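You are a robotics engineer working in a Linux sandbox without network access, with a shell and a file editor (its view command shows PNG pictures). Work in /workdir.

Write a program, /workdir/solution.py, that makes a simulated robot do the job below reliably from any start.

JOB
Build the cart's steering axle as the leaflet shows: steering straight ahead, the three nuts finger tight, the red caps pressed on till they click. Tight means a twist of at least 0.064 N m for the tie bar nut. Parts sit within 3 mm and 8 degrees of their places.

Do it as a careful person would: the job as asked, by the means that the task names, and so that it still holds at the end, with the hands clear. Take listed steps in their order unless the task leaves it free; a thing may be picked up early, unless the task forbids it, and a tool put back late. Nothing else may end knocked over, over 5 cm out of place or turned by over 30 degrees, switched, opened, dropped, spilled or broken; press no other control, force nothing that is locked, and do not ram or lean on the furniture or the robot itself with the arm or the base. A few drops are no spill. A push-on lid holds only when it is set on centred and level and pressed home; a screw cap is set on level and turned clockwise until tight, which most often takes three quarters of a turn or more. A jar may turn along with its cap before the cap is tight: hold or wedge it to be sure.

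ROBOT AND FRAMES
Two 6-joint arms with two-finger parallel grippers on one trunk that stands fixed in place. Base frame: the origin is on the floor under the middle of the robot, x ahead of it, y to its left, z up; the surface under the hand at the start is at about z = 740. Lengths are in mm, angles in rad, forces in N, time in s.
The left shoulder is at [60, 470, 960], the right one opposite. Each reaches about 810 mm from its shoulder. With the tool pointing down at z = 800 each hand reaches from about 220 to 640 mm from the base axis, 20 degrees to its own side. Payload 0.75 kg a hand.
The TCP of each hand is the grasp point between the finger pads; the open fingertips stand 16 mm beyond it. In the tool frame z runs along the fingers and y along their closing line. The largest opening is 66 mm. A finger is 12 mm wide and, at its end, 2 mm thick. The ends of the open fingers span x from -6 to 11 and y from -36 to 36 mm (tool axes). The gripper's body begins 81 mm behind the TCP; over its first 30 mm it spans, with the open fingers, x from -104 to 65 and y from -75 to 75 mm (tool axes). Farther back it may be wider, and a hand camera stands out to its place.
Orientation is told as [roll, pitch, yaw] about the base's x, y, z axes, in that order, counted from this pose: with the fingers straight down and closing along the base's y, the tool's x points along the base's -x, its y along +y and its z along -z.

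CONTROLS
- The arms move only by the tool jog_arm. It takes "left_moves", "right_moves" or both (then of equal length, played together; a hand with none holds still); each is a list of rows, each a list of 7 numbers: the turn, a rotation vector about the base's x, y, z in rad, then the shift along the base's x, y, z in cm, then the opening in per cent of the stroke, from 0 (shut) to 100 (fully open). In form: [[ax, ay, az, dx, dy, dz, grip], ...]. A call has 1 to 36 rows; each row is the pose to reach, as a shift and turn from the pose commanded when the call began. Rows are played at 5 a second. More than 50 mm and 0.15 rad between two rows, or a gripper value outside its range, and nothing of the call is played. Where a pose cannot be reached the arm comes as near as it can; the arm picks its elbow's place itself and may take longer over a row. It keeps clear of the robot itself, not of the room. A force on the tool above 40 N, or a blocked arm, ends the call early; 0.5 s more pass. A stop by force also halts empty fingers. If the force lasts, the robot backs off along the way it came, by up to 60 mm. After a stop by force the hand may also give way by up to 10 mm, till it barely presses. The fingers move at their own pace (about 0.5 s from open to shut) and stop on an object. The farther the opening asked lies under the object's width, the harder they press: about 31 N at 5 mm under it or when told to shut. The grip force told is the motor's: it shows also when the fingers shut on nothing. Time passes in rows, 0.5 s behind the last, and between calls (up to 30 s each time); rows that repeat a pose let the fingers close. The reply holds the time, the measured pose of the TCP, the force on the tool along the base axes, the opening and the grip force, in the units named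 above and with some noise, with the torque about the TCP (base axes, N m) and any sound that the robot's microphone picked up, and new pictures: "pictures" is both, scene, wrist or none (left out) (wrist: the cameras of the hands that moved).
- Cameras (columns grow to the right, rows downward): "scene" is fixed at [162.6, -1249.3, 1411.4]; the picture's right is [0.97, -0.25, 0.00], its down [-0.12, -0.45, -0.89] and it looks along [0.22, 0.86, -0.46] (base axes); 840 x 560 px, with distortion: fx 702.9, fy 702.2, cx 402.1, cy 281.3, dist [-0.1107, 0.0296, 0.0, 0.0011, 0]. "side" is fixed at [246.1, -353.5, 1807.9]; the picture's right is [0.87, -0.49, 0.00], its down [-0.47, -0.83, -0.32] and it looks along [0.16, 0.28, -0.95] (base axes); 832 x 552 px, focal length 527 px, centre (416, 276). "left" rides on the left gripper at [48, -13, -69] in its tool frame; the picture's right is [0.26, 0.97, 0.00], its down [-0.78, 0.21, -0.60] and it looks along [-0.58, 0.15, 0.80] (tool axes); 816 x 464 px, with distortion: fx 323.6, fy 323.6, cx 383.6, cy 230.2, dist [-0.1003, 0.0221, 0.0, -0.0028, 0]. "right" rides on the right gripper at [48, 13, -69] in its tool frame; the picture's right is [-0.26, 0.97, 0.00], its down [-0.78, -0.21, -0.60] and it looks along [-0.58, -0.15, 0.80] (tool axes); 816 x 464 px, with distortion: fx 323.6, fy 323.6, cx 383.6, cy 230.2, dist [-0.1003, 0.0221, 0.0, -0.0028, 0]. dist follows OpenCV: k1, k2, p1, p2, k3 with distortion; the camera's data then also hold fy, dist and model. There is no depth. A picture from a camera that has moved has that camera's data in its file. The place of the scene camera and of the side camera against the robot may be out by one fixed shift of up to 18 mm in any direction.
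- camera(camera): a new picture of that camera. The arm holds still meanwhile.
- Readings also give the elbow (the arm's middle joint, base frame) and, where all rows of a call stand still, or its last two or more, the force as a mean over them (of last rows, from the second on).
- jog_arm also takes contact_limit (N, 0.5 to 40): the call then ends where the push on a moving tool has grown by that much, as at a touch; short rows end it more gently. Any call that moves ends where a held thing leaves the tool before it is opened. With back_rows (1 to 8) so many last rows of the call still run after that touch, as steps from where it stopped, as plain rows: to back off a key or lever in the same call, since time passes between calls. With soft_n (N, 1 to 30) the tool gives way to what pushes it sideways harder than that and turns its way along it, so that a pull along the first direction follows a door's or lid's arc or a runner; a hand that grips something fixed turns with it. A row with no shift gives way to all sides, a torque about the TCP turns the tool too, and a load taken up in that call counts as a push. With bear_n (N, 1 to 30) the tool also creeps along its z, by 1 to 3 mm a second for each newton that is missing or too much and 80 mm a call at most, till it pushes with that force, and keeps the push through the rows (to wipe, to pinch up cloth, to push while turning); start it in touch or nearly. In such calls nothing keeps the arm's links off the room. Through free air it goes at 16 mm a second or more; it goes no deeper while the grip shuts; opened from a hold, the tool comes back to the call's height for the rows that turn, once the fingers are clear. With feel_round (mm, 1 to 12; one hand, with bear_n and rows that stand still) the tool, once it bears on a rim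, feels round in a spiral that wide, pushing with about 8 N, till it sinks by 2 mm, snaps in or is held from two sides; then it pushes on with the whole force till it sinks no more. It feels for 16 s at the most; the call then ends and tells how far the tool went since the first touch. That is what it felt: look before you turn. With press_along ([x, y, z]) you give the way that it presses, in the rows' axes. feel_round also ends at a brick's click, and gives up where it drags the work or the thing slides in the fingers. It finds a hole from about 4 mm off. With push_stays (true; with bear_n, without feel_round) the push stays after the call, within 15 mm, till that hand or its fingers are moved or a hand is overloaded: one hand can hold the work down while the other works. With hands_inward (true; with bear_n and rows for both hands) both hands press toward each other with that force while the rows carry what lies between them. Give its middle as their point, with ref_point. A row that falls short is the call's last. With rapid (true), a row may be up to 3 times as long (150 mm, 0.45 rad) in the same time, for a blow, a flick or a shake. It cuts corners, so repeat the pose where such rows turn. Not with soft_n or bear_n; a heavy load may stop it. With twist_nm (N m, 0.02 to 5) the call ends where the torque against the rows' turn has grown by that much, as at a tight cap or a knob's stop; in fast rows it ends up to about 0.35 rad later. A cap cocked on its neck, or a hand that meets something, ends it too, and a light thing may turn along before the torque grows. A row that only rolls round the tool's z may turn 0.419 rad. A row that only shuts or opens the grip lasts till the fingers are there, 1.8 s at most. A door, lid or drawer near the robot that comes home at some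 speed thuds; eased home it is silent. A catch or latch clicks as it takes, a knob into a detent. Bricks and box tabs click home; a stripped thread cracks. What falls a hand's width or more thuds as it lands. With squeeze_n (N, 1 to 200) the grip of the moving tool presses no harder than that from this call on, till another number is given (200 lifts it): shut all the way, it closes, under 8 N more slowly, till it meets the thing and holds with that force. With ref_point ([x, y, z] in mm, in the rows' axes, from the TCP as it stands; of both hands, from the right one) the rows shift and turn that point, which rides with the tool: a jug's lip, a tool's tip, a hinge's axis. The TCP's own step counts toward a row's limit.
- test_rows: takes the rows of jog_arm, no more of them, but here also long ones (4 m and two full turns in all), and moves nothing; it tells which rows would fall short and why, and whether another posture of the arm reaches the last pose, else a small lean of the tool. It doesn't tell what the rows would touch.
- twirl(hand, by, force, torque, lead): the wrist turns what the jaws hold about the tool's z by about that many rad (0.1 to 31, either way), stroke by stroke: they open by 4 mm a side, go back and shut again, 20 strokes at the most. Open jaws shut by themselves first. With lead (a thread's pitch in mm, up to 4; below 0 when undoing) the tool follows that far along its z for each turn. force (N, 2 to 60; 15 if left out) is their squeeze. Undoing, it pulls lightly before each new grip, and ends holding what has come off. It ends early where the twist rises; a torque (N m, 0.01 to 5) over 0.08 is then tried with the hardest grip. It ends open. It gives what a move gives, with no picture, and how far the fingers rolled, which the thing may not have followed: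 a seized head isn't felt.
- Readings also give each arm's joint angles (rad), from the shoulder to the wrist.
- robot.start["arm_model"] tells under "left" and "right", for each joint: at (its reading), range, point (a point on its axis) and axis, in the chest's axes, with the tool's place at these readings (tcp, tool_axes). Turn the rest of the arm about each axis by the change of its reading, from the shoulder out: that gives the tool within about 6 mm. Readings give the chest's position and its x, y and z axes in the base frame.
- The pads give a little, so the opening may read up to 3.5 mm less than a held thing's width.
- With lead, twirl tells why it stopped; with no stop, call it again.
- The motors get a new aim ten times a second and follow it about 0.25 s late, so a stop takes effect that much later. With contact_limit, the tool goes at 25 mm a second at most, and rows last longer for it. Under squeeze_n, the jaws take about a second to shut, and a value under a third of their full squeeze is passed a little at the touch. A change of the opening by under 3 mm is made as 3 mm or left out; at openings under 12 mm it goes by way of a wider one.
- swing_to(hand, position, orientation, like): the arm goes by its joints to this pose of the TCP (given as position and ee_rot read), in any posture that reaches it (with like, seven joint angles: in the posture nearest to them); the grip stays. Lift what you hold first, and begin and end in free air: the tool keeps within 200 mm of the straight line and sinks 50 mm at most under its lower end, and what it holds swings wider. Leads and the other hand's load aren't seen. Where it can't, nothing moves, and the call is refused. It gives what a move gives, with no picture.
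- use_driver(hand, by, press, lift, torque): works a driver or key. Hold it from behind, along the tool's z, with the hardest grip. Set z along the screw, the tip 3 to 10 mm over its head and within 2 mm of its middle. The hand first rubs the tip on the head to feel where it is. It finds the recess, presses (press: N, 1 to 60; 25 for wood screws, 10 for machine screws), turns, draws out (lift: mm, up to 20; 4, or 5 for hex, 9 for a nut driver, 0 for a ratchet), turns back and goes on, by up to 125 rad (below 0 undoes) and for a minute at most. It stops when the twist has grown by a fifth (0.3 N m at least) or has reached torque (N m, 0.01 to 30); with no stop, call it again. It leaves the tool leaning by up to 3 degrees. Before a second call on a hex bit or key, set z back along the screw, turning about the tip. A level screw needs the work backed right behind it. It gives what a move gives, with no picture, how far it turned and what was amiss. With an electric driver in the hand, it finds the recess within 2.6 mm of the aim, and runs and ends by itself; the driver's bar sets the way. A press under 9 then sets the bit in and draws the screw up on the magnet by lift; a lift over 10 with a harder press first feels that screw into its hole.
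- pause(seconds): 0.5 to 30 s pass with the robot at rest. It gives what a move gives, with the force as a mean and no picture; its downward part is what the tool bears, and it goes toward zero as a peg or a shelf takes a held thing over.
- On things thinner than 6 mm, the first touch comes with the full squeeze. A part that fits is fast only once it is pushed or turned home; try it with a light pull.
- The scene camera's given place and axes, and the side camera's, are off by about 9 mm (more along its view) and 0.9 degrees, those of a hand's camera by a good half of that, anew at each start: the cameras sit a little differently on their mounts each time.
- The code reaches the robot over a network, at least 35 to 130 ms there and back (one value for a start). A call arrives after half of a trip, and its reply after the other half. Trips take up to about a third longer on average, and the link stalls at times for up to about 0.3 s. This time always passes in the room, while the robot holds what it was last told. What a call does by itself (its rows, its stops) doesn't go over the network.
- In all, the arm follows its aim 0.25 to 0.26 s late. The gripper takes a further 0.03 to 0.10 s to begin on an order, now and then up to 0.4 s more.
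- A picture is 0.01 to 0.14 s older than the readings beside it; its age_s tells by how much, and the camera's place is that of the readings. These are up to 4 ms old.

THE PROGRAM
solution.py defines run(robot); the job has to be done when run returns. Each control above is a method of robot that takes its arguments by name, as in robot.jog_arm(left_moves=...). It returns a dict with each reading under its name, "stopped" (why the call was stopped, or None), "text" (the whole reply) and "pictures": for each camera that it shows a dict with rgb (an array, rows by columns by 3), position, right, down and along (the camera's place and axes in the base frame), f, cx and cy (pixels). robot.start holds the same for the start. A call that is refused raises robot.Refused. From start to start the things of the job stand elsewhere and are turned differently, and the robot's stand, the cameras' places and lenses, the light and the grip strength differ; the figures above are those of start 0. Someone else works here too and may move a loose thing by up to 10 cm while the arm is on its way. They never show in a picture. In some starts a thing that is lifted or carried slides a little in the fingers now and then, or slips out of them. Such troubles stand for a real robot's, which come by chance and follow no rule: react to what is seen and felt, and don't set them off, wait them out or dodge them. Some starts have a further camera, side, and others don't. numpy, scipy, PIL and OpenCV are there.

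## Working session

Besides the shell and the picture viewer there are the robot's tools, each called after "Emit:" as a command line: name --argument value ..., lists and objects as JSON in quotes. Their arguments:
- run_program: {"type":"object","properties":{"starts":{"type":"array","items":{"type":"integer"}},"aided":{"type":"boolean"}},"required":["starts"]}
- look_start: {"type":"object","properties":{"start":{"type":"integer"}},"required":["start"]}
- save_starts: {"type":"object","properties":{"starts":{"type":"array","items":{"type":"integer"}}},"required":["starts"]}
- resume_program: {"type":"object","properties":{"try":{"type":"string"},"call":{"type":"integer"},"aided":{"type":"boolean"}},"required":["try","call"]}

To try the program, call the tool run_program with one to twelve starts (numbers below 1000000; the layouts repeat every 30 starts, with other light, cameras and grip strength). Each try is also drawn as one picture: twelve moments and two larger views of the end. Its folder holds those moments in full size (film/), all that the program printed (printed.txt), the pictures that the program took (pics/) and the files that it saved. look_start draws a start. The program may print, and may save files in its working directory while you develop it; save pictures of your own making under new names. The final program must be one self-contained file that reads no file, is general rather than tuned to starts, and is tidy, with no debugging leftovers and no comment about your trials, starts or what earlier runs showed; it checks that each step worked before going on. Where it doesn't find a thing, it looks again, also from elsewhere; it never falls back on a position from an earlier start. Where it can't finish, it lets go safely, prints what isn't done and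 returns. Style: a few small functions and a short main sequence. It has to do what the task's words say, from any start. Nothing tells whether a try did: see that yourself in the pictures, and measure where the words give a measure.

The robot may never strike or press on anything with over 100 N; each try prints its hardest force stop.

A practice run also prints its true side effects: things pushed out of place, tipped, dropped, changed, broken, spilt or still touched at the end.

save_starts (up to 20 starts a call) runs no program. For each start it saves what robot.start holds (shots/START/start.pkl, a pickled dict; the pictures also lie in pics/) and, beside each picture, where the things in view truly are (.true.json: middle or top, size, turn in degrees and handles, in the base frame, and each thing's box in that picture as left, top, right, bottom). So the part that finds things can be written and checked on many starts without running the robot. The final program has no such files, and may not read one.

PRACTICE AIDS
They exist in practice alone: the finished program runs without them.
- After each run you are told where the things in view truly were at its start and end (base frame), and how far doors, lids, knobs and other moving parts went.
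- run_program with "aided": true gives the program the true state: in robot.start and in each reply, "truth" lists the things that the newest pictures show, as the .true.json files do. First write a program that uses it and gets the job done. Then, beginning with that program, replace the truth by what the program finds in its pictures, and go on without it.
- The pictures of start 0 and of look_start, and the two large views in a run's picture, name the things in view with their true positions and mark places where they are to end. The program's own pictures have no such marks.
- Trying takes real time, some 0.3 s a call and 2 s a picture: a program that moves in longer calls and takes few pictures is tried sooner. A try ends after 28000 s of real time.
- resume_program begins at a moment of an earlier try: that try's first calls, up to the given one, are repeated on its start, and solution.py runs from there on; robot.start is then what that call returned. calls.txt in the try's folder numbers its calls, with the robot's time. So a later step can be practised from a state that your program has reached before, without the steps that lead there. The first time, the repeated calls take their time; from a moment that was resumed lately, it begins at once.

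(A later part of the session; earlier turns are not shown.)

```bash
cd /workdir; cat src/d_arm.py src/e_calibration.py
```

```text
# ---------------------------------------------------------------- the arms

UPPER_ARM, FOREARM, HAND = 305.94, 300.0, 200.0
LOWEST = np.array([-2.9, -1.2, 0.45, -1.9, 0.35, -2.9])
HIGHEST = np.array([2.9, 1.39, 2.7, 1.9, 2.1, 2.9])
FRICTION = np.array([1.5, 12.0, 5.5, 2.0, 2.5, 1.5]) / 1000
SAG = np.array([0, 12.0, 5.0, 0, 5.0, 0]) / 1000
STROKE = 66.0


def forward(q):
    """The tool's pose from the shoulder at one set of joint angles, or at many."""
    waist, lift, bend, twist, pitch, roll = q.T[..., None]
    upper = turn(Z * waist) @ turn(Y * lift)
    forearm = upper @ turn(Y * bend)
    tool = forearm @ turn(Z * twist) @ turn(Y * pitch) @ turn(Z * roll)
    return pose(upper[..., 2] * UPPER_ARM + forearm[..., 2] * FOREARM + tool[..., 2] * HAND, tool)


def backward(T):
    """The joint angles for one tool pose from the shoulder, or for many."""
    x, y, z = np.moveaxis(T[..., :3, 3] - HAND * T[..., :3, 2], -1, 0)
    waist = np.arctan2(y, x)
    bend = np.arccos(np.clip((x * x + y * y + z * z - UPPER_ARM ** 2 - FOREARM ** 2) / (2 * UPPER_ARM * FOREARM), -1, 0.93))
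    lift = np.arctan2(np.hypot(x, y), z) - np.arctan2(FOREARM * np.sin(bend), UPPER_ARM + FOREARM * np.cos(bend))
    forearm = Rotation.from_euler('ZY', np.stack([waist, lift + bend], -1).reshape(-1, 2)).as_matrix()
    M = np.swapaxes(forearm, -1, -2).reshape(T[..., :3, :3].shape) @ T[..., :3, :3]
    return np.stack([waist, lift, bend, np.arctan2(M[..., 1, 2], M[..., 0, 2]), np.arccos(np.clip(M[..., 2, 2], -1, 1)),
                     np.arctan2(M[..., 2, 1], -M[..., 2, 0])], -1)


def gap(T, goal):
    """The shift and the turn from a pose to a goal."""
    return np.r_[goal[:3, 3] - T[:3, 3], turn_of(goal[:3, :3] @ T[:3, :3].T)]


def hand_points(width):
    """Points on the outside of a hand that is this far open, in the tool's frame."""
    return np.vstack([BODY_SKIN] + [(FINGER_SKIN + Y * width / 2) * (1, side, 1) for side in FINGERS])


def clears_deck(q):
    """Whether the hand keeps off the deck on which the arms stand."""
    points = carry(forward(q), hand_points(50))
    return ((points[..., 0] > 125) | (points[..., 2] > -104)).all(-1)


class Arm:
    """An arm with its camera. Its errors are the shoulder's place and the offsets of joints, fingers and camera."""

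    def __init__(self, robot, hand):
        self.robot, self.hand, self.side = robot, hand, 1 if hand == 'left' else -1
        self.mounted = np.add(robot.start['chest position'], robot.start['arm_model'][hand]['point'][1])
        self.errors = np.r_[self.mounted - (430, 0, 752), np.zeros(15)]
        self.width, self.slack, self.lead, self.parked = STROKE, np.zeros(6), -SAG, False
        self.load, self.held, self.clicked, self.aims, self.shunned = None, None, False, [], []
        self.read(robot.start)
        self.mount = self.look().mount
        self.anchor()

    def read(self, reply):
        self.reply, self.opening = reply, reply[self.hand + '_opening']
        self.clicked |= any(sound in str(reply.get('heard')) for sound in ('snap', 'click'))
        rotation = Rotation.from_euler('xyz', reply[self.hand + '_ee_rot']).as_matrix() @ DOWN
        self.told = pose(reply[self.hand + '_position'], rotation)
        self.q = backward(shifted(self.told, -self.mounted))

    def anchor(self):
        """Commands the pose in which the arm stands as a whole, so that the rows that follow count from it exactly."""
        self.command = self.q + self.lead + FRICTION * self.slack
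        T = shifted(forward(self.command), self.mounted)
        orientation = Rotation.from_matrix(T[:3, :3] @ DOWN).as_euler('xyz')
        with contextlib.suppress(self.robot.Refused):
            self.read(self.robot.swing_to(hand=self.hand, position=T[:3, 3].tolist(), orientation=orientation.tolist(),
                                          like=self.reply[self.hand + '_joint angles']))

    @property
    def shoulder(self):
        return self.errors[:3]

    @property
    def push(self):
        """The upward force on the tool."""
        return self.reply[self.hand + '_force'][2]

    @property
    def carried(self):
        return self.tool() @ self.held

    def holds(self, width):
        return width - 4 < self.opening < width + 3

    def tool(self, q=None, errors=None):
        """The tool's true pose."""
        errors = self.errors if errors is None else errors
        return shifted(forward((self.q if q is None else q) + errors[3:9]), errors[:3]) @ pose(errors[9:12])

    def joints(self, T):
        """The readings at which the tool truly has this pose."""
        return backward(pose(-self.shoulder) @ T @ pose(-self.errors[9:12])) - self.errors[3:9]

    def reaches(self, T):
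        q = self.joints(T)
        return ((q > LOWEST) & (q < HIGHEST)).all(-1) & clears_deck(q)

    def dislike(self, tools):
        """How much these poses resemble those of attempts that have failed."""
        return sum(np.exp(-norm((tools - T)[:, :2, 3] / 30, axis=1) ** 2 - norm((tools - T)[:, :3, :3] / 0.45, axis=(1, 2)) ** 2)
                   for T in self.shunned)

    def slope(self, held):
        """How a held frame shifts and turns with each joint."""
        now = self.tool() @ held
        return np.array([gap(now, self.tool(self.q + step) @ held) for step in np.eye(6) * 1e-4]).T * 1e4

    def camera(self, view, errors=None):
        errors = self.errors if errors is None else errors
        return self.tool(view.q, errors) @ view.mount @ nudge(errors[12:])

    def place_view(self, view):
        view.camera, view.tool = self.camera(view), self.tool(view.q)
        view.fingers = [(FINGERS[side], view.tool @ pose(Y * side * view.opening / 2)) for side in FINGERS]

    def hand_points(self, width=None):
        """Points on the outside of the hand and of what it holds, in the tool's frame."""
        points = hand_points(self.width if width is None else width)
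        return points if self.load is None else np.vstack([points, carry(self.held, self.load.kind.skin)])

    def look(self):
        """The picture of the last reply, or else a new one."""
        if self.hand not in self.reply['pictures']:
            self.play([self.command], pictures='wrist')
        picture = self.reply['pictures'][self.hand]
        axes = Rotation.from_matrix(np.array([picture['right'], picture['down'], picture['along']]).T).as_matrix()
        view = View(picture, self.q, self.opening, inverse(self.told) @ pose(picture['position'], axes))
        self.place_view(view)
        return view

    def play(self, commands, **options):
        """Plays joint commands as rows."""
        start = forward(self.command)
        return self.send([gap(start, forward(command)) for command in commands], commands[-1], **options)

    def roll(self, by, shift=0 * Z, step=0.4, **options):
        """Rolls the hand round its own axis, while it creeps by a shift."""
        start, shares = forward(self.command), np.linspace(0, 1, int(max(abs(by) / step, norm(shift) / 1.8)) + 2)[1:]
        end, self.slack[5] = shifted(start @ pose(rotation=turn(Z * by)), shift), np.sign(by)
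        return self.send(np.outer(shares, np.r_[shift, by * start[:3, 2]]), backward(end), **options)

    def send(self, steps, command, **options):
        """Plays shifts and turns that end at a joint command. Tells whether nothing stopped them."""
        rows = [[*step[3:], *step[:3] / 10, 100 * self.width / STROKE] for step in steps]
        self.read(self.robot.jog_arm(**{self.hand + '_moves': np.array(rows).tolist()}, **options))
        self.command, self.parked = command, False
        whole = not self.reply['stopped'] and not any('out of reach' in key for key in self.reply)
        if not whole:
            self.anchor()
        return whole

    def follow(self, path, picture=False, touch=False):
        """Moves through joint readings. The commands lead by the friction, and by the sag as it was last seen in free air."""
        commands, last = [self.command], self.q
        for q in path:
            self.slack, last = np.clip(self.slack + (q - last) / 0.001, -1, 1), q
            command = q + self.lead + FRICTION * self.slack
            poses = forward(np.linspace(commands[-1], command, 7))
            steps = 6 * np.array([gap(a, b) for a, b in zip(poses, poses[1:])])
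            count = int(max(norm(steps[:, :3], axis=1).max() / 45, norm(steps[:, 3:], axis=1).max() / 0.135)) + 1
            commands += list(np.linspace(commands[-1], command, count + 1)[1:])
        commands = commands[1:]
        while len(commands) > 22:
            if not self.play(commands[:22]):
                return False
            commands = commands[22:]
        whole = self.play(commands + commands[-1:], **({'pictures': 'wrist'} if picture else {}))
        if not touch:
            self.lead = self.command - self.q - FRICTION * self.slack
        return whole

    def line(self, start, goal, step):
        """Joint readings along a straight line."""
        way = gap(start, goal)
        shares = np.linspace(0, 1, int(max(norm(way[:3]) / step, norm(way[3:]) / 0.1)) + 2)[1:]
        return [self.joints(pose(start[:3, 3] + way[:3] * s, turn(way[3:] * s) @ start[:3, :3])) for s in shares]

    def slide(self, goal, step=10.0, **options):
        return self.follow(self.line(self.tool(), goal, step), **options)

    def trim(self, goal, held=np.eye(4), tolerance=0.6, tries=3, touch=False):
        """Brings a held frame over its goal by small moves, mostly of the wrist, which has little friction."""
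        weights, costs = np.diag([10, 10, 2, 60, 60, 200.0]), np.diag([40, 400, 400, 40, 40, 40.0])
        for _ in range(tries):
            miss = gap(self.tool() @ held, goal)
            if norm(miss[:2]) < tolerance and abs(miss[2]) < 1.5 and abs(miss[5]) < tolerance / 60:
                break
            slope = weights @ self.slope(held)
            step = np.linalg.solve(slope.T @ slope + costs ** 2, slope.T @ weights @ miss)
            self.follow([self.q + 0.85 * step], touch=touch)

    def bear(self, force):
        """Bears straight down on what the hand touches."""
        self.play([self.command] * 12, bear_n=force, press_along=[0, 0, -1])

    def rise(self, height, **options):
        return self.slide(shifted(self.tool(), Z * height), **options)

    def grip(self, width, **options):
        self.width = float(np.clip(width, 0, STROKE))
        self.play([self.command] * 4, **options)

# ---------------------------------------------------------------- finding the jig and the arms' errors

ERROR_SPREAD = np.array([30, 30, 10] + [0.06] + [0.04] * 5 + [0.6] * 3 + [5] * 3 + [0.008] * 3)


def find_beam(view):
    """Where the beam's dark shape lies in a picture: how well it matches, and its pose."""
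    cell, half = 3.0, 110
    ground = (np.mgrid[-half:half + 1, -half:half + 1] * cell).reshape(2, -1).T
    points = np.c_[ground, np.full(len(ground), 12.0)]
    pixels = view.pixels(points)
    seen = view.inside(pixels) & np.isinf(cast(view.eye, unit(points - view.eye), view.fingers)[0])
    dark = TESTS['black'](*view.colours(pixels.reshape(2 * half + 1, -1, 2))) > 0
    image, best = ((dark - 0.1) * seen.reshape(dark.shape)).astype('f4'), (0, None)
    for yaw in np.arange(-0.3, 0.31, 0.04):
        ahead, y = ((np.mgrid[-66:67, -70:71] * cell).transpose(1, 2, 0) @ turn(Z * yaw)[:2, :2]).transpose(2, 0, 1)
        x, y = abs(ahead), abs(y)
        tube, tabs = (x < 13) & (y < 165), (x > 15) & (x < 50) & (abs(y - 85) < 16)
        around = (x < 60) & (y < 195) & ((x > 25) | (y > 180)) & ((x > 54) | (abs(y - 85) > 26))
        bar = (abs(ahead - 152) < 25) & (y < 150)
        shape = (tube + 2.0 * tabs - 0.5 * around + 0.4 * bar).astype('f4')
        scores = cv2.filter2D(image, -1, shape, borderType=cv2.BORDER_CONSTANT) / shape.clip(0).sum()
        if scores.max() > best[0]:
            best = scores.max(), pose((*ground[scores.argmax()], 0), turn(Z * yaw))
    return best


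def fit_errors(arm, views, prior, reaches):
    """Fits the arm's errors to the edges of the jig and of its own fingers. Gives the share that fits in each view."""
    for reach in reaches:
        found = []
        for view in views:
            arm.place_view(view)
            scene = [(JIG, np.eye(4))]
            view_reach = reach if view is views[-1] or reach < 4 else 4
            found.append((view.edges(JIG, np.eye(4), scene, view_reach),
                          [view.edges(solids[:1], T, scene, 1.5 * view_reach) for solids, T in view.fingers]))

        def misses(errors):
            parts = []
            for view, (jig, tips) in zip(views, found):
                camera, tool = arm.camera(view, errors), arm.tool(view.q, errors)
                parts.append(view.misses(jig, np.eye(4), camera))
                parts += [0.4 * view.misses(tip, tool @ pose(Y * side * view.opening / 2), camera) for side, tip in zip(FINGERS, tips)]
            return np.concatenate(parts)
        arm.errors = solve(misses, arm.errors, prior, ERROR_SPREAD, max(reach / 3, 0.6), 5)[0]
    for view in views:
        arm.place_view(view)
    return np.array([(abs(view.misses(jig, np.eye(4))) < 1.2).sum() / max(len(jig[0]), 50) for view, (jig, _) in zip(views, found)])
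```

```bash
cd /workdir; cat src/f_finding.py
```

```text
# ---------------------------------------------------------------- finding the parts

class Part:
    def __init__(self, kind, T):
        self.kind, self.pose, self.seat, self.fast = kind, T, None, False

    @property
    def middle(self):
        return carry(self.pose, self.kind.middle)

    @property
    def tilt(self):
        return angle_between(self.pose[:3, 2], Z)


def disc(radius):
    return cv2.getStructuringElement(cv2.MORPH_ELLIPSE, (2 * max(1, round(radius)) + 1,) * 2)


class Relief:
    """The height of a scene over a grid."""
    CELL, CORNER, SHAPE = 1.5, np.array([-260.0, -760.0]), (500, 1014)

    def __init__(self, scene, base=None):
        self.heights = np.full(self.SHAPE, TABLE_TOP, 'f4') if base is None else base.heights.copy()
        self.grown = {0: self.heights}
        for solids, T in scene:
            for solid in solids:
                cells = self.cells(carry(T, solid.corners))
                region = tuple(slice(low, high + 1) for low, high in zip(cells.min(1), cells.max(1)))
                ground = np.mgrid[region].reshape(2, -1).T * self.CELL + self.CORNER
                eye = np.r_[ground.mean(0), 1e5]
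                rays = unit(np.c_[ground, np.zeros(len(ground))] - eye)
                tops = eye[2] + rays[:, 2] * cast(eye, rays, [([solid], T)])[0]
                self.heights[region] = np.maximum(self.heights[region], tops.reshape(self.heights[region].shape))

    def cells(self, points):
        cells = ((points[..., :2] - self.CORNER) / self.CELL).round().astype(int)
        return np.moveaxis(cells.clip(0, np.array(self.SHAPE) - 1), -1, 0)

    def under(self, points, margin=0):
        """The greatest height within a margin of each point."""
        if margin not in self.grown:
            self.grown[margin] = cv2.dilate(self.heights, disc(margin / self.CELL))
        return self.grown[margin][tuple(self.cells(points))]

    def clearance(self, points, margin=0):
        return (points[..., 2] - self.under(points, margin)).min(-1)


JIG_RELIEF = Relief([(JIG[1:], np.eye(4))])
SCREEN = np.mgrid[-1.5:1.6:0.024, -0.8:0.8:0.024].transpose(1, 2, 0)


class Patch:
    """The piece of a picture round a place, as evidence for colours: 1 for, -1 against, 0 if explained or hidden."""
    SIZE = 101

    def __init__(self, view, middle, radius, scene):
        self.eye, self.distance, self.scale = view.eye, norm(middle - view.eye), (self.SIZE - 1) / 2 / radius
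        self.axes = righting(view.eye - middle)
        grid = (np.mgrid[:self.SIZE, :self.SIZE].reshape(2, -1).T - self.SIZE // 2) / self.scale
        points = middle + grid @ self.axes[:2]
        far, met = cast(view.eye, unit(points - view.eye), scene + view.fingers)
        self.far, self.met = (a.reshape(self.SIZE, -1) for a in (far, met))
        pixels = view.pixels(points).reshape(self.SIZE, -1, 2)
        self.inside = view.inside(pixels) & (norm(view.flat(points), axis=1) < 1.8).reshape(self.SIZE, -1)
        self.stretch = norm(points - view.eye, axis=1).reshape(self.SIZE, -1) / self.distance
        self.channels, self.images, self.wood = view.colours(pixels), {}, np.isin(self.met, list(WOOD_COLOURS))
        around = self.channels[:, self.wood & self.inside & (self.channels[0] > 50)]
        self.hue = np.median(around / around[0], 1) if around.shape[1] > 1000 else None

    def judged(self, colour):
        """The channels as a colour's test needs them: evened for glare and shade on the wood round about, which it may resemble."""
        if self.hue is None or colour not in WOOD_HUES:
            return self.channels
        channels = self.channels * (WOOD_HUES[colour] / self.hue).clip(0.8, 1.35)[:, None, None]
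        mirrored = (colour in ('white', 'rim')) & ndimage.binary_erosion(self.wood, iterations=3)
        return channels * np.where(mirrored, (90 / channels[0].clip(20)).clip(1), 1)

    def evidence(self, colour):
        if colour not in self.images:
            image = TESTS[colour](*self.judged(colour)).clip(-1, 1)
            alike = np.isin(self.met, [colour, 'paper', 'hand', 'mirror', ''] + LOOKALIKES.get(colour, []))
            image = np.where(cv2.dilate(alike.astype('u1'), disc(1.5 * self.scale)), image.clip(None, 0), image)
            closed = cv2.morphologyEx((image > 0).astype('u1'), cv2.MORPH_CLOSE, disc(self.scale * (6 if colour == 'brass' else 1)))
            image = np.where(ndimage.binary_fill_holes(closed), image.clip(0.7), image)
            self.images[colour] = cv2.GaussianBlur(image.astype('f4'), (0, 0), 0.8)
        return self.images[colour]

    def project(self, points):
        """The cells that points fall on, and whether they can be seen."""
        local = (points - self.eye) @ self.axes.T
        cells = (local[..., :2] * (self.distance * self.scale / (-local[..., 2:]).clip(1)) + self.SIZE / 2).astype(int)
        within = ((cells >= 0) & (cells < self.SIZE)).all(-1)
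        cells = tuple(np.moveaxis(cells.clip(0, self.SIZE - 1), -1, 0))
        return cells, within & self.inside[cells] & (self.far[cells] > self.stretch[cells] * -local[..., 2] - 8)

    def vote(self, colour, points, areas):
        """The evidence over the area that each set of surface patches covers, and that area."""
        cells, seen = self.project(points)
        covered = (areas @ self.axes[2]).clip(0)
        if colour in ('white', 'rim'):
            covered *= (unit(areas)[..., 2] * 2 + (0.7 if colour == 'white' else -0.3)).clip(0, 1)
        return (self.evidence(colour)[cells] * seen * covered).sum(-1), (covered * np.where(seen, 1, 0.3)).sum(-1)


def agreement(kind, poses, patches):
    """For each pose, the area over which the pictures agree with a part's colours less that where they do not, and its area."""
    total = np.zeros((2, len(poses)))
    for colour, points, areas in kind.marks:
        points, areas = carry(poses, points), areas @ np.swapaxes(poses[:, :3, :3], 1, 2)
        total += np.sum([patch.vote(colour, points, areas) for patch in patches], 0)
    return total


def posed(kind, middles, rotations):
    return pose(middles - rotations @ kind.middle, rotations)


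def rested(kind, poses, relief):
    return shifted(poses, -relief.clearance(carry(poses, kind.skin))[..., None] * Z)


def search(kind, guess, spread, tilts, patches, relief):
    """The pose near a guessed middle, at rest with about one of these tilts, that agrees best with the pictures."""
    random, count = np.random.default_rng(0), 500 if kind.turns > 1 else 2500
    first, last = random.uniform(-np.pi, np.pi, (2, count)) * (0.07 if kind is LEAFLET else 1)
    rotations = Rotation.from_euler('ZYZ', np.c_[first, random.choice(tilts, count), last]).as_matrix()
    poses = rested(kind, posed(kind, guess + random.normal(0, spread / 2, (count, 3)), rotations), relief)
    shift, angle, free = spread / 3, 0.35, Z if len(tilts) == 1 else 1
    for _ in range(9):
        overlap, area = agreement(kind, poses, patches)
        afloat = abs(relief.clearance(carry(poses, kind.skin)))
        best = poses[np.argsort(0.025 * afloat.clip(0, 8) * area.mean() - overlap)[:20]]
        shift, angle, children = shift * 0.7, angle * 0.72, best[(random.random(200) ** 2 * 20).astype(int)]
        middles = carry(children, [kind.middle])[:, 0] + random.normal(0, shift, (200, 3)) * (1, 1, 0.5)
        children = posed(kind, middles, turn(random.normal(0, angle, (200, 3)) * free) @ children[:, :3, :3])
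        floating = 0 if len(tilts) == 1 else 80
        poses = np.concatenate([best, children[:floating], rested(kind, children[floating:], relief)])
    return best[0]


def fit_edges(bodies, views, scene, spread, reaches):
    """Fits the values that place some bodies to their edges. Gives the values and the share of the edges that fits."""
    values = np.zeros(len(spread))
    for reach in reaches:
        placed = bodies(values)
        edges = [(view, rank, view.edges(*body, scene + placed, reach)) for view in views for rank, body in enumerate(placed)]

        def misses(values):
            placed = bodies(values)
            return np.concatenate([view.misses(found, placed[rank][1]) for view, rank, found in edges])
        values = solve(misses, values, 0, np.maximum(spread, 1e-4), max(reach / 3, 0.6), 5)[0]
    return values, np.exp(-misses(values) ** 2).sum() / max(sum(len(found[0]) for *_, found in edges), 12)


def refine(kind, T, views, scene, spread, reaches, frame=None):
    """Fits a part's pose, free by a spread of shifts and turns in a frame. Gives it and the share of its edges that fits."""
    frame = pose(carry(T, kind.middle)) if frame is None else frame
    own = inverse(frame) @ T
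    change, share = fit_edges(lambda six: [(kind.solids, frame @ nudge(six) @ own)], views, scene, spread, reaches)
    return frame @ nudge(change) @ own, share


def flipped(kind, T):
    return T @ pose(Z * kind.height, turn(X * np.pi))


def hollowness(T, views):
    """How much darker the middle of a cap's lower face looks than its rim, in the views that show that face."""
    values = []
    for view in views:
        if unit(T[:3, 3] - view.eye) @ T[:3, 2] > 0.25:
            rings = np.array([np.c_[circle(0, 0, radius), np.zeros(32)] for radius in (4.5, 8.6)])
            inner, outer = view.colours(view.pixels(carry(T, rings)))[0]
            values.append(1 - np.percentile(inner, 25) / max(np.median(outer), 1))
    return values


def right_way_round(kind, T, views):
    """Settles which end of a round part is which."""
    other = flipped(kind, T)
    if kind is CAP:
        votes = [value - 0.2 for value in hollowness(T, views)] + [0.2 - value for value in hollowness(other, views)]
        return T if sum(votes) >= 0 else other
    return other if kind.even and T[2, 2] < 0 else T


def squared(kind, T):
    """The same pose of a round part with its y axis level, or of the tie bar with its ends as they are fitted."""
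    if kind is TIE_BAR:
        return T @ pose(rotation=turn(Z * np.pi * (T[0, 0] < 0)))
    return T @ pose(rotation=turn(Z * np.arctan2(T[2, 1], T[2, 0] + 1e-6))) if kind.turns > 6 else T


def propped(kind, T, relief):
    """Whether there is something that a part at this pose could lean on."""
    points = carry(T, kind.skin)
    return relief.under(points, 3).max() - relief.under(points).min() > 2 and kind is not TIE_BAR


def locate(kind, guess, spread, views, scene, relief):
    """A part's pose near a guessed middle, how well it agrees with the pictures (up to 1) and how much of them it explains."""
    patches, found = [Patch(view, guess, kind.radius + 1.5 * spread, scene) for view in views], []
    for tilts in kind.rests + [kind.slants]:
        level = len(tilts) == 1
        T = search(kind, guess, spread, tilts, patches, relief)
        spreads = [3, 3, 0.4, 0, 0, 0.3] if level else [3, 3, 1.5] + [3 / kind.radius] * 3
        T, share = refine(kind, T, views, scene, spreads, (5, 3, 2) if kind.turns > 1 else (12, 6, 3, 2))
        overlap, area = agreement(kind, T[None], patches)[:, 0]
        if level or propped(kind, T, relief):
            found.append((T, overlap / max(area, 1), max(overlap, 0) * (share + 0.3) * (1.1 if level else 1)))
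        if found[0][1] < -0.3:
            break
    T, score, merit = max(found, key=lambda entry: entry[2])
    return squared(kind, right_way_round(kind, T, views)), score, merit


def sightings(colour, height, views, scene):
    """The places, most telling first, where the pictures show a colour that the scene does not explain."""
    heat = np.zeros(np.array(Relief.SHAPE) // 4 + 1)
    flat = np.mgrid[-1.5:1.6:0.008, -0.8:0.8:0.008].transpose(1, 2, 0)
    for view in views:
        pixels = view.distort(flat)
        shown = flat[(TESTS[colour](*view.colours(pixels)) > 0.3) & view.inside(pixels)]
        rays = view.rays(shown)
        far, keep = cast(view.eye, rays, scene + view.fingers)[0], True
        for aside in circle(0, 0, 0.01, 4):
            keep &= np.isin(cast(view.eye, view.rays(shown + aside), scene + view.fingers)[1], ['board', 'table']) & (far < 480)
        points = view.eye + rays[keep] * (far[keep] + height / rays[keep, 2])[:, None]
        own = np.zeros_like(heat)
        np.add.at(own, tuple(JIG_RELIEF.cells(points) // 4), (far[keep] * 0.008) ** 2)
        heat += np.sqrt(ndimage.gaussian_filter(own, 4 if colour == 'black' else 1.2))
    peaks = np.argwhere((heat == ndimage.maximum_filter(heat, 5)) & (heat > 1))
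    places = (peaks[np.argsort(-heat[tuple(peaks.T)])] * 4 + 1.5) * Relief.CELL + Relief.CORNER
    places = places[(places[:, 0] > -186) & (abs(places[:, 1] + 40) < 600)]
    return np.c_[places, JIG_RELIEF.under(places) + height]


def best_views(views, place, scene, count):
    """The nearest views that show a place, from different sides."""
    def shows(view):
        around = place + 10 * np.array([Z, X, -X, Y, -Y])
        far = cast(view.eye, unit(around + 6 * Z - view.eye), scene + view.fingers)[0]
        return view.inside(view.pixels(around), 5).all() and (far > norm(place - view.eye) - 30).sum() >= 4
    left, chosen = [view for view in views if shows(view)], []
    while left and len(chosen) < count:
        chosen.append(min(left, key=lambda view: norm(view.eye - place) + sum(
            300 * max(0, 0.5 - angle_between(view.eye - place, other.eye - place)) for other in chosen)))
        left.remove(chosen[-1])
    return chosen


class Bench:
    """The jig and the parts that have been found."""
    WANTED = [(TIE_BAR, 1), (YOKE, 1), (LEFT_KNUCKLE, 1), (RIGHT_KNUCKLE, 1), (DRAWBAR_PIN, 1), (CAP, 3), (SPACER, 3),
              (WASHER, 3), (COLLAR, 3), (NUT, 3)]

    def __init__(self, arms):
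        self.arms, self.views, self.beam, self.lost = arms, [], Part(BEAM, np.eye(4)), np.zeros(3)
        self.parts = [Part(LEAFLET, pose((205, -80, 0)))]

    def of(self, kind):
        return [part for part in self.parts if part.kind is kind]

    @property
    def tied(self):
        return any(bar.seat for bar in self.of(TIE_BAR))

    def loose(self, kind):
        return [part for part in self.of(kind) if not part.seat]

    def occupant(self, kind, seat):
        return next((part for part in self.of(kind) if part.seat and norm(part.pose[:3, 3] - seat.pose[:3, 3]) < 20), None)

    def nearest_arm(self, place):
        return min(self.arms, key=lambda arm: norm(place - arm.shoulder) + 25 * arm.parked)

    def strike_off(self, part):
        self.parts.remove(part)
        self.lost = part.middle * (1, 1, 0)

    def scene(self, without=None):
        carried = [without] + [arm.load for arm in self.arms]
        return [(JIG, np.eye(4))] + [(part.kind.solids, part.pose) for part in self.parts if part not in carried]

    def relief(self, without=None):
        return Relief(self.scene(without)[1:], JIG_RELIEF)

    def missing(self):
        return [kind for kind, count in self.WANTED if len(self.of(kind)) < count]

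    def swing(self, link, angle):
        """Notes a link's angle, and with that the places of what rides on it or is tied to it."""
        fitted = [part for part in self.parts if part.seat]
        for part in fitted:
            if part is link or (self.tied and link.kind in LINKS and part.kind in LINKS):
                play = 0 if part is link else 0.02
                part.pose = pose(part.pose[:3, 3], turn(Z * np.clip(yaw_of(part.pose), angle - play, angle + play)))
        for part in fitted:
            part.pose = pose(part.seat.pose[:3, 3], part.pose[:3, :3])

    @contextlib.contextmanager
    def swung(self, link, angle):
        """Supposes for a while that a link stands at an angle."""
        poses = [part.pose for part in self.parts]
        self.swing(link, angle)
        yield
        for part, T in zip(self.parts, poses):
            part.pose = T

    def likeliest_angle(self, view, link, sweep):
        """The angle of a link, within a sweep of the last known, at which the axle looks most like a picture."""
        moving = [part for part in self.parts if part.seat and (link in (part, part.seat.host) or self.tied and part.kind not in (COLLAR, CAP))]
        pixels = view.distort(SCREEN)
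        shown, channels = view.inside(pixels), view.colours(pixels)
        rays = view.rays(SCREEN[shown])
        free = np.isinf(cast(view.eye, rays, view.fingers)[0])
        evidence = {colour: TESTS[colour](*channels)[shown][free].clip(-1, 1) for colour in ('black', 'brass', 'blue')}
        evidence |= dict.fromkeys([*WOODS, 'stand', 'white', 'red'], -evidence['black'])
        behind, ground = cast(view.eye, rays[free], [(JIG, np.eye(4))] + [(part.kind.solids, part.pose) for part in self.parts if part not in moving])

        def likeness(angle):
            with self.swung(link, angle):
                far, met = cast(view.eye, rays[free], [(part.kind.solids, part.pose) for part in moving])
            met = np.where(far < behind, met, ground)
            return sum(values[met == colour].sum() for colour, values in evidence.items()) - 40 * abs(angle - now)
        now, count = yaw_of(link.pose), round(sweep / 0.05)
        rough = max(now + 0.05 * np.arange(-count, count + 1), key=likeness)
        return max(rough + np.array([-0.017, 0, 0.017]), key=likeness)

    def track(self, view, host, sweep=0.15):
        """Measures how a host has swung, if it is a link. Gives the shift by which this view sees the whole axle displaced."""
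        if host.kind in LINKS:
            self.swing(host, self.likeliest_angle(view, host, sweep))
        angle = yaw_of(host.pose)

        def bodies(values):
            self.swing(host, angle + values[3])
            return [(part.kind.solids, shifted(part.pose, values[:3])) for part in [self.beam] + self.parts if part.seat or part is self.beam]
        scene = [(JIG[:1], np.eye(4))] + [(part.kind.solids, part.pose) for part in self.parts if not part.seat]
        values, share = fit_edges(bodies, [view], scene, [1, 1, 0.5, 0.05], (10, 5, 3, 2) if host.kind in LINKS else (5, 3, 2))
        self.swing(host, angle + values[3])
        say('track', host.kind.name, round(share, 2), values[:3], round(np.degrees(angle + values[3]), 1))  # dev
        event('track', host.kind, shifted(host.pose, values[:3]), [view], self.parts, self.parts.index(host) if host in self.parts else -1)  # dev
        return values[:3]

    def identify(self, kinds, place, spread, views):
        """The part of one of these kinds that the views show best at a place, and how well they agree with it."""
        scene, relief = self.scene(), self.relief()
        views = best_views(views, place, scene, 3)
        if len(views) < 2:
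            return None, -1
        T, score, _, kind = max(((*locate(kind, place, spread, views, scene, relief), kind) for kind in kinds), key=lambda entry: entry[2])
        say('identify', kind.name, place[:2].round(), carry(T, kind.middle).round(), round(score, 2), round(np.degrees(angle_between(T[:3, 2], Z))))  # dev
        on_leaflet = Relief(scene[1:2]).under(carry(T, kind.middle), 15) > TABLE_TOP
        return Part(kind, T), -1 if on_leaflet else score

    def admit(self, part):
        if part.kind in self.missing() and all(norm(part.middle - other.middle) > 10 for other in self.parts):
            self.parts.append(part)

    def take_stock(self, views, kinds):
        """Looks in these views for the parts that are missing. Doubtful finds count only for want of better ones."""
        for kind in kinds:
            doubtful, spread = [], 40 if kind.turns == 1 else 30 if kind is DRAWBAR_PIN else 12
            places = [(np.add(place, kind.middle), 6) for place in {TIE_BAR: [BAR_REST], WASHER: PEGS}.get(kind, [])]
            if kind in self.missing():
                places += [(place, spread) for place in sightings(kind.colour, 30 if kind is DRAWBAR_PIN else 5, views, self.scene())[:8]]
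            for place, spread in places:
                if kind in self.missing():
                    rivals = [rival for rival in self.missing() if rival is kind or (rival.colour == kind.colour and spread > 6)]
                    part, score = self.identify(rivals, place, spread, views)
                    if score > 0.45:
                        self.admit(part)
                    elif score > 0.15:
                        doubtful.append((score, part))
            for _, part in sorted(doubtful, key=lambda entry: -entry[0]):
                self.admit(part)

    def find_leaflet(self):
        guess, scene = LEAFLET.middle + (240, -30, 0), self.scene()[:1]
        views = [best_views(self.views, np.array([225.0, y, 10.0]), scene, 2) for y in (-300, -150, 0, 150, 250)]
        patches = [Patch(view, guess * (1, 1, 0) - 70 * X, 400, scene) for view in dict.fromkeys(sum(views, []))]
        self.of(LEAFLET)[0].pose = search(LEAFLET, guess, 130, [0], patches, Relief([]))
```

```bash
cd /workdir; cat src/g_moving.py src/h_planning.py
```

```text
# ---------------------------------------------------------------- moving about and looking

RAISE = np.array([0, -1.0, 0, 0, 1.0, 0])
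PARKING = pose((250, 0, -10), DOWN)


class Trouble(Exception):
    """A step did not go as it should, and may be tried again."""


class Stuck(Exception):
    """The job cannot be finished."""


def travel(bench, arm, goal, picture=False):
    """Takes the tool to a pose, over everything that stands between, once the other arm is out of the way."""
    for other in bench.arms:
        if other is not arm and not other.parked:
            park(bench, other)
    arm.aims.append(goal)
    hop(bench, arm, goal, picture)


def hop(bench, arm, goal, picture=False):
    relief, points = bench.relief(arm.load), arm.hand_points()
    way = np.linspace(arm.q, arm.joints(goal), 30)
    for lift in np.arange(0, 0.5, 0.02):
        if relief.clearance(carry(arm.tool(way + lift * RAISE), points), 9).min() > 16 and clears_deck(way + lift * RAISE).all():
            break
    if not arm.follow([way[0] + lift * RAISE, way[-1] + lift * RAISE, way[-1]] if lift else [way[-1]], picture=picture):
        raise Trouble(f'the {arm.hand} arm was stopped on its way')


def park(bench, arm):
    hop(bench, arm, shifted(PARKING, arm.shoulder))
    arm.parked = True


def look_at(bench, arm, place, distance, earlier=(), floor=45):
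    """A picture of a place, with the hand turned otherwise than at the earlier tool poses."""
    bearing = np.arctan2(*(place - arm.shoulder)[1::-1])
    angles = np.mgrid[bearing:bearing + 1, -0.6:0.31:0.15, -1.6:1.61:0.2].reshape(3, -1).T
    rotations = np.tile(Rotation.from_euler('ZYZ', angles).as_matrix() @ DOWN, (4, 1, 1))
    sights, further = rotations @ unit(np.array([-0.25, 0.1 * arm.side, 0.96])), np.repeat([1, 1.15, 1.35, 1.7], len(angles))
    tools = pose(place - sights * (distance * further)[:, None] - rotations @ arm.mount[:3, 3], rotations)
    cost = 4 * further + 2 * sights[:, 2] + 0.1 * norm(arm.joints(tools) - arm.q, axis=1) + arm.dislike(tools)
    for tool in earlier:
        apart = Rotation.from_matrix(rotations @ tool[:3, :3].T).magnitude()
        cost += np.exp(-apart / 0.5) + np.exp(-angle_between(sights, place - carry(tool, arm.mount[:3, 3])) / 0.3)
    clear = bench.relief(arm.load).clearance(carry(tools, arm.hand_points()), 18) > floor
    cost[~(clear & arm.reaches(tools))] = np.inf
    if np.isinf(cost.min()):
        raise Trouble(f'the {arm.hand} hand cannot look at {place.round()}')
    travel(bench, arm, tools[cost.argmin()], picture=True)
    return arm.look()


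def find_jig(bench, arm):
    """Places the arm roughly against the jig. Gives a view of the beam and what was known of the arm's errors before."""
    views, found = [], []
    for x, y in ((0, 0), (0, 40), (-60, 0), (60, 0), (0, -80), (0, 100)):
        views.append(look_at(bench, arm, np.array([x, y * arm.side, 0.0]), 320, [view.tool for view in views], 70))
        found.append((*find_beam(views[-1]), views[-1]))
        score, beam_pose, view = max(found, key=lambda entry: entry[0])
        if score > 0.6 or (score > 0.45 and len(views) > 2):
            prior = arm.errors - np.r_[beam_pose[:3, 3], np.zeros(15)]
            arm.errors[:3] = carry(inverse(beam_pose), arm.shoulder)
            arm.errors[3] -= yaw_of(beam_pose)
            return view, prior
    raise Stuck(f'the {arm.hand} camera does not find the beam')


def calibrate(bench, arm):
    """Learns the arm's errors from views of the jig, which then go on over this arm's half of the table."""
    view, prior = find_jig(bench, arm)
    views = [view]
    fit_errors(arm, views, prior, (20, 12, 7, 4))
    for x, y, distance in SURVEY:
        place = np.array([x, y * arm.side, 0.0])
        views.append(look_at(bench, arm, place, distance, [view.tool for view in views if view.aims_near(place)]))
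        fit_errors(arm, views, prior, (20, 12, 7, 4) if len(views) < 5 else (10, 5))
    if np.median(fit_errors(arm, views, prior, (3, 2.5))) < 0.4:
        raise Stuck(f"the {arm.hand} camera's pictures do not fit the jig")
    bench.views += views


SURVEY = [(0, 60, 280), (0, 100, 240), (40, 40, 260), (0, 130, 180), (0, 85, 180), (130, 150, 260), (-90, 160, 240), (-90, 180, 240),
          (140, 260, 260), (150, 400, 280), (120, 420, 280), (-60, 400, 260), (-60, 380, 260)]

# ---------------------------------------------------------------- planning grasps

PAD = np.array([3.4, 0, 13.0])
LEANS = np.arange(-24, 24) * np.pi / 24
YAWS = turn(Z * np.arange(8)[:, None] * np.pi / 4)
HOVER, ROOM, PLAY = 40.0, 12.0, 7.0
SPOTS = [np.array([x, y, 0.0]) for x in (-100, -72, 75, 105) for y in range(-360, 361, 40)]
ANGLES = np.linspace(-1.1, 1.1, 11)
SWEEP = np.vstack([carry(pose(Y * y, turn(Z * angle)), kind.skin)[:, :2] for kind, y in zip(LINKS, PINS) for angle in ANGLES])


class Seat:
    """Where a part belongs on another, how far over that place it has to start, and how far over it it is let go."""

    def __init__(self, host, place, rise, drop=0):
        self.host, self.place, self.rise, self.drop = host, place, rise, drop

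    @property
    def pose(self):
        return pose(carry(self.host.pose, self.place))


class Plan:
    """One carry: the hand, its poses at the grasp and at the release, the part's width and its pose at the release."""

    def __init__(self, cost, arm, tool, release=None, width=0, goal=None, final=False):
        self.cost, self.arm, self.tool, self.release = cost, arm, tool, release
        self.width, self.goal, self.final = width, goal, final


def cost_of(plan):
    return plan.cost


def links(bench):
    return [link for kind in LINKS for link in bench.of(kind)]


def swept(place, margin):
    """Whether the links come this near to a place as they swing."""
    return norm(SWEEP - place[:2], axis=1).min() < margin


@functools.cache
def grasps(kind):
    """Tool poses in the part's frame for each grip and lean, with their widths and costs.

    A grip at no height is taken with the fingertips' lowest corners on the ground.
    """
    points, closings, widths, costs = (np.array(column, float) for column in zip(*kind.grips))
    ahead = unit(np.cross(closings, -Z))
    rotations = np.stack([ahead, closings, np.cross(ahead, closings)], -1)[:, None] @ turn(Y * LEANS[:, None])
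    low = 3 * (LEANS / 0.25).clip(-1, 1)
    corners = np.c_[PAD[0] - low, 0 * low, FINGERTIPS[0, 2] + (5 - abs(low)) * np.tan(abs(LEANS).clip(0, 1))]
    pads = np.where(points[:, None, 2:] > 0, PAD, corners)
    return pose(points[:, None] - (rotations @ pads[..., None])[..., 0], rotations), widths, costs[:, None] + np.minimum(2 * LEANS ** 2, 1)


def access(arm, kind, T, relief, rise, room):
    """For each grasp on a part at this pose, its cost and the tool's pose, at the best of the part's turns."""
    own, widths, _ = grasps(kind)
    spins = pose(rotation=turn(Z * np.arange(kind.turns)[:, None] * 2 * np.pi / kind.turns))
    tools = (T @ spins)[:, None, None] @ own
    costs = np.full(tools.shape[:3], np.inf)
    for grip, width in enumerate(widths):
        able = (tools[:, grip, :, 2, 2] < -0.55) & (abs(tools[:, grip, :, 2, 1]) < 0.45)
        if able.any():
            able[able] = arm.reaches(tools[:, grip][able]) & arm.reaches(shifted(tools[:, grip][able], Z * rise))
        if able.any():
            costs[:, grip][able] = hand_cost(arm, tools[:, grip][able], width + room, relief)
    best = costs.argmin(0)
    return costs.min(0), np.take_along_axis(tools, best[None, ..., None, None], 0)[0]


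def hand_cost(arm, tools, width, relief):
    """How awkward these poses are for an open hand: leaning, stretched out, twisted, close to things or with a flat view."""
    points, q = carry(tools, hand_points(width)), arm.joints(tools)
    body = points[:, :len(BODY_SKIN)]
    cost = 6 * (1 + tools[:, 2, 2]) + 6 * tools[:, 2, 1] ** 2 + 0.1 * q[:, 5] ** 2 + 0.3 * q[:, 3] ** 2 + 3 * (0.85 - q[:, 2]).clip(0)
    cost += 0.5 * (unit(PAD - arm.mount[:3, 3]) @ tools[:, 2, :3].T).clip(None, -0.2) ** -2 - 0.5
    cost += 1.0 * (relief.clearance(points, 4.5) < -1) + 1.0 * (relief.clearance(body, 9) < 10) + arm.dislike(tools)
    return np.where((relief.clearance(points, 1.5) > -1) & (relief.clearance(body, 4.5) > 2), cost, np.inf)


def pair(arm, part, pick, put, slips=(0,), final=False):
    """The best plan with one grasp for both ends, or with leans that differ by a few steps for a tilted release."""
    _, widths, costs = grasps(part.kind)
    totals = np.array([pick[0] + costs + np.roll(put[0], -slip, 1) + 0.4 * slip ** 2 for slip in slips])
    slip, grip, lean = np.unravel_index(totals.argmin(), totals.shape)
    tool, release = pick[1][grip, lean], put[1][grip, (lean + slips[slip]) % len(LEANS)]
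    return Plan(totals.min(), arm, tool, release, widths[grip], release @ inverse(tool) @ part.pose, final)


def free_places(bench, part, toward, rotations):
    """The part's poses at free places on the board, those on its way toward a place first."""
    kind, relief = part.kind, bench.relief(part)
    spots = sorted(SPOTS, key=lambda spot: norm(spot - toward) + 0.6 * norm(spot - part.middle))
    poses = rested(kind, np.concatenate([posed(kind, spot, rotations) for spot in spots]), relief)
    points = carry(poses, kind.skin)
    return poses[(abs(relief.under(points, 18)) < 0.5).all(1) & (abs(relief.under(points)) < 0.5).all(1)]


def plan_carry(bench, part, seat, arms=None):
    """The best way to take a part to its seat, or else to a place on the board from which that is easier."""
    kind, around, relief = part.kind, bench.relief(), bench.relief(part)
    picks = {arm: access(arm, kind, part.pose, around, HOVER, ROOM) for arm in arms or bench.arms}
    puts = {arm: access(arm, kind, shifted(seat.pose, Z * seat.drop), relief, seat.rise + 10, PLAY) for arm in bench.arms}
    for costs, _ in puts.values():
        costs += 300 * LEANS ** 2 * (kind is NUT)
    best = min((pair(arm, part, picks[arm], puts[arm], final=True) for arm in picks), key=cost_of)
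    if best.cost < 3.5 or kind is TIE_BAR or all(np.isinf(costs).all() for costs, _ in picks.values()):
        return best
    for rotations in [YAWS[:1] if kind.turns > 6 else YAWS] + [YAWS @ turn(Y * np.pi / 2)] * int(part.tilt > 1):
        relays = (plan_relay(part, stage, seat.drop, relief, picks, puts) for stage in free_places(bench, part, seat.pose[:3, 3], rotations)[:160])
        best = min([best, *itertools.islice((plan for plan in relays if np.isfinite(plan.cost)), 12)], key=cost_of)
        if np.isfinite(best.cost):
            break
    return best


def plan_relay(part, stage, drop, relief, picks, puts):
    """The best way to take a part to a pose on the board, with the cost of going on from there."""
    kind, slips = part.kind, range(-3, 4) if part.kind.turns > 1 else (0,)
    over = {arm: access(arm, kind, shifted(stage, Z * drop), relief, HOVER, ROOM) for arm in picks}
    plan = min((pair(arm, part, picks[arm], over[arm], slips) for arm in picks), key=cost_of)
    if np.isfinite(plan.cost):
        there = {arm: over[arm] if arm in over and not drop else access(arm, kind, stage, relief, HOVER, ROOM) for arm in puts}
        onward = min(pair(arm, part, there[arm], puts[arm]).cost for arm in puts)
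        if stage[2, 2] < 0.5:
            upright = access(plan.arm, kind, pose(stage[:3, 3] * (1, 1, 0)), relief, HOVER, ROOM)
            onward = min(onward, 5 + pair(plan.arm, part, there[plan.arm], upright, slips).cost)
        plan.cost += 2 + onward
    return plan


def grasp_cost(bench, part, relief):
    return min((access(arm, part.kind, part.pose, relief, HOVER, ROOM)[0] + grasps(part.kind)[2]).min() for arm in bench.arms)


def plan_uncovering(bench, part):
    """The link that hinders the grasp on a part and an angle at which it does so least, if there is such a link."""
    if not swept(part.middle, 70):
        return None
    best, least = None, grasp_cost(bench, part, bench.relief()) - 1.8
    for link in bench.of(YOKE) if bench.tied else [link for link in links(bench) if link.seat and norm(link.middle - part.middle) < 170]:
        for angle in ANGLES:
            with bench.swung(link, angle):
                relief = bench.relief()
            cost = grasp_cost(bench, part, relief) + 0.3 * abs(angle - yaw_of(link.pose))
            if cost < least:
                best, least = (link, angle), cost
    return best


def plan_haul(bench, part, goal):
    """The best way to hold a part by its handle, from where it is to a goal, with no need to unwind the wrist between."""
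    handle, ends, plans = Part(part.kind.handle, part.pose), ((part.pose, bench.relief()), (goal, bench.relief(part))), []
    for arm in bench.arms:
        pick, put = (access(arm, handle.kind, T, relief, HOVER, ROOM) for T, relief in ends)
        pick[0][abs(arm.joints(pick[1]) - arm.joints(put[1]))[..., 5] > np.pi] = np.inf
        plans.append(pair(arm, handle, pick, put))
    return min(plans, key=cost_of)


def plan_touch(bench, place):
    """The best way to reach a place high on the axle: with the hand upright, and the arm bent enough to move finely."""
    plans, leans = [], np.arange(0, 0.7, 0.02)
    for arm in bench.arms:
        rotations = turn(Z * np.arctan2(*(place - arm.shoulder)[1::-1])) @ turn(-Y * leans[:, None]) @ DOWN
        tools = pose(place - rotations @ PAD, rotations)
        costs = leans + 0.5 * (0.9 - arm.joints(tools)[:, 2]).clip(0) + 10 * ~arm.reaches(shifted(tools, Z * 30))
        plans.append(Plan(costs.min(), arm, tools[costs.argmin()]))
    return min(plans, key=cost_of)


def handy_angle(bench, link):
    """The angle of a link at which a hand works well at its stud, with a liking for the angle that it has."""
    def cost(angle):
        place = link.pose[:3, 3] + turn(Z * angle) @ (LEVER, 0, 20)
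        return plan_touch(bench, place).cost + 0.05 * (angle != now) + 0.03 * abs(angle) + 0.01 * abs(angle - now)
    now = yaw_of(link.pose)
    return min([now, *ANGLES], key=cost)
```

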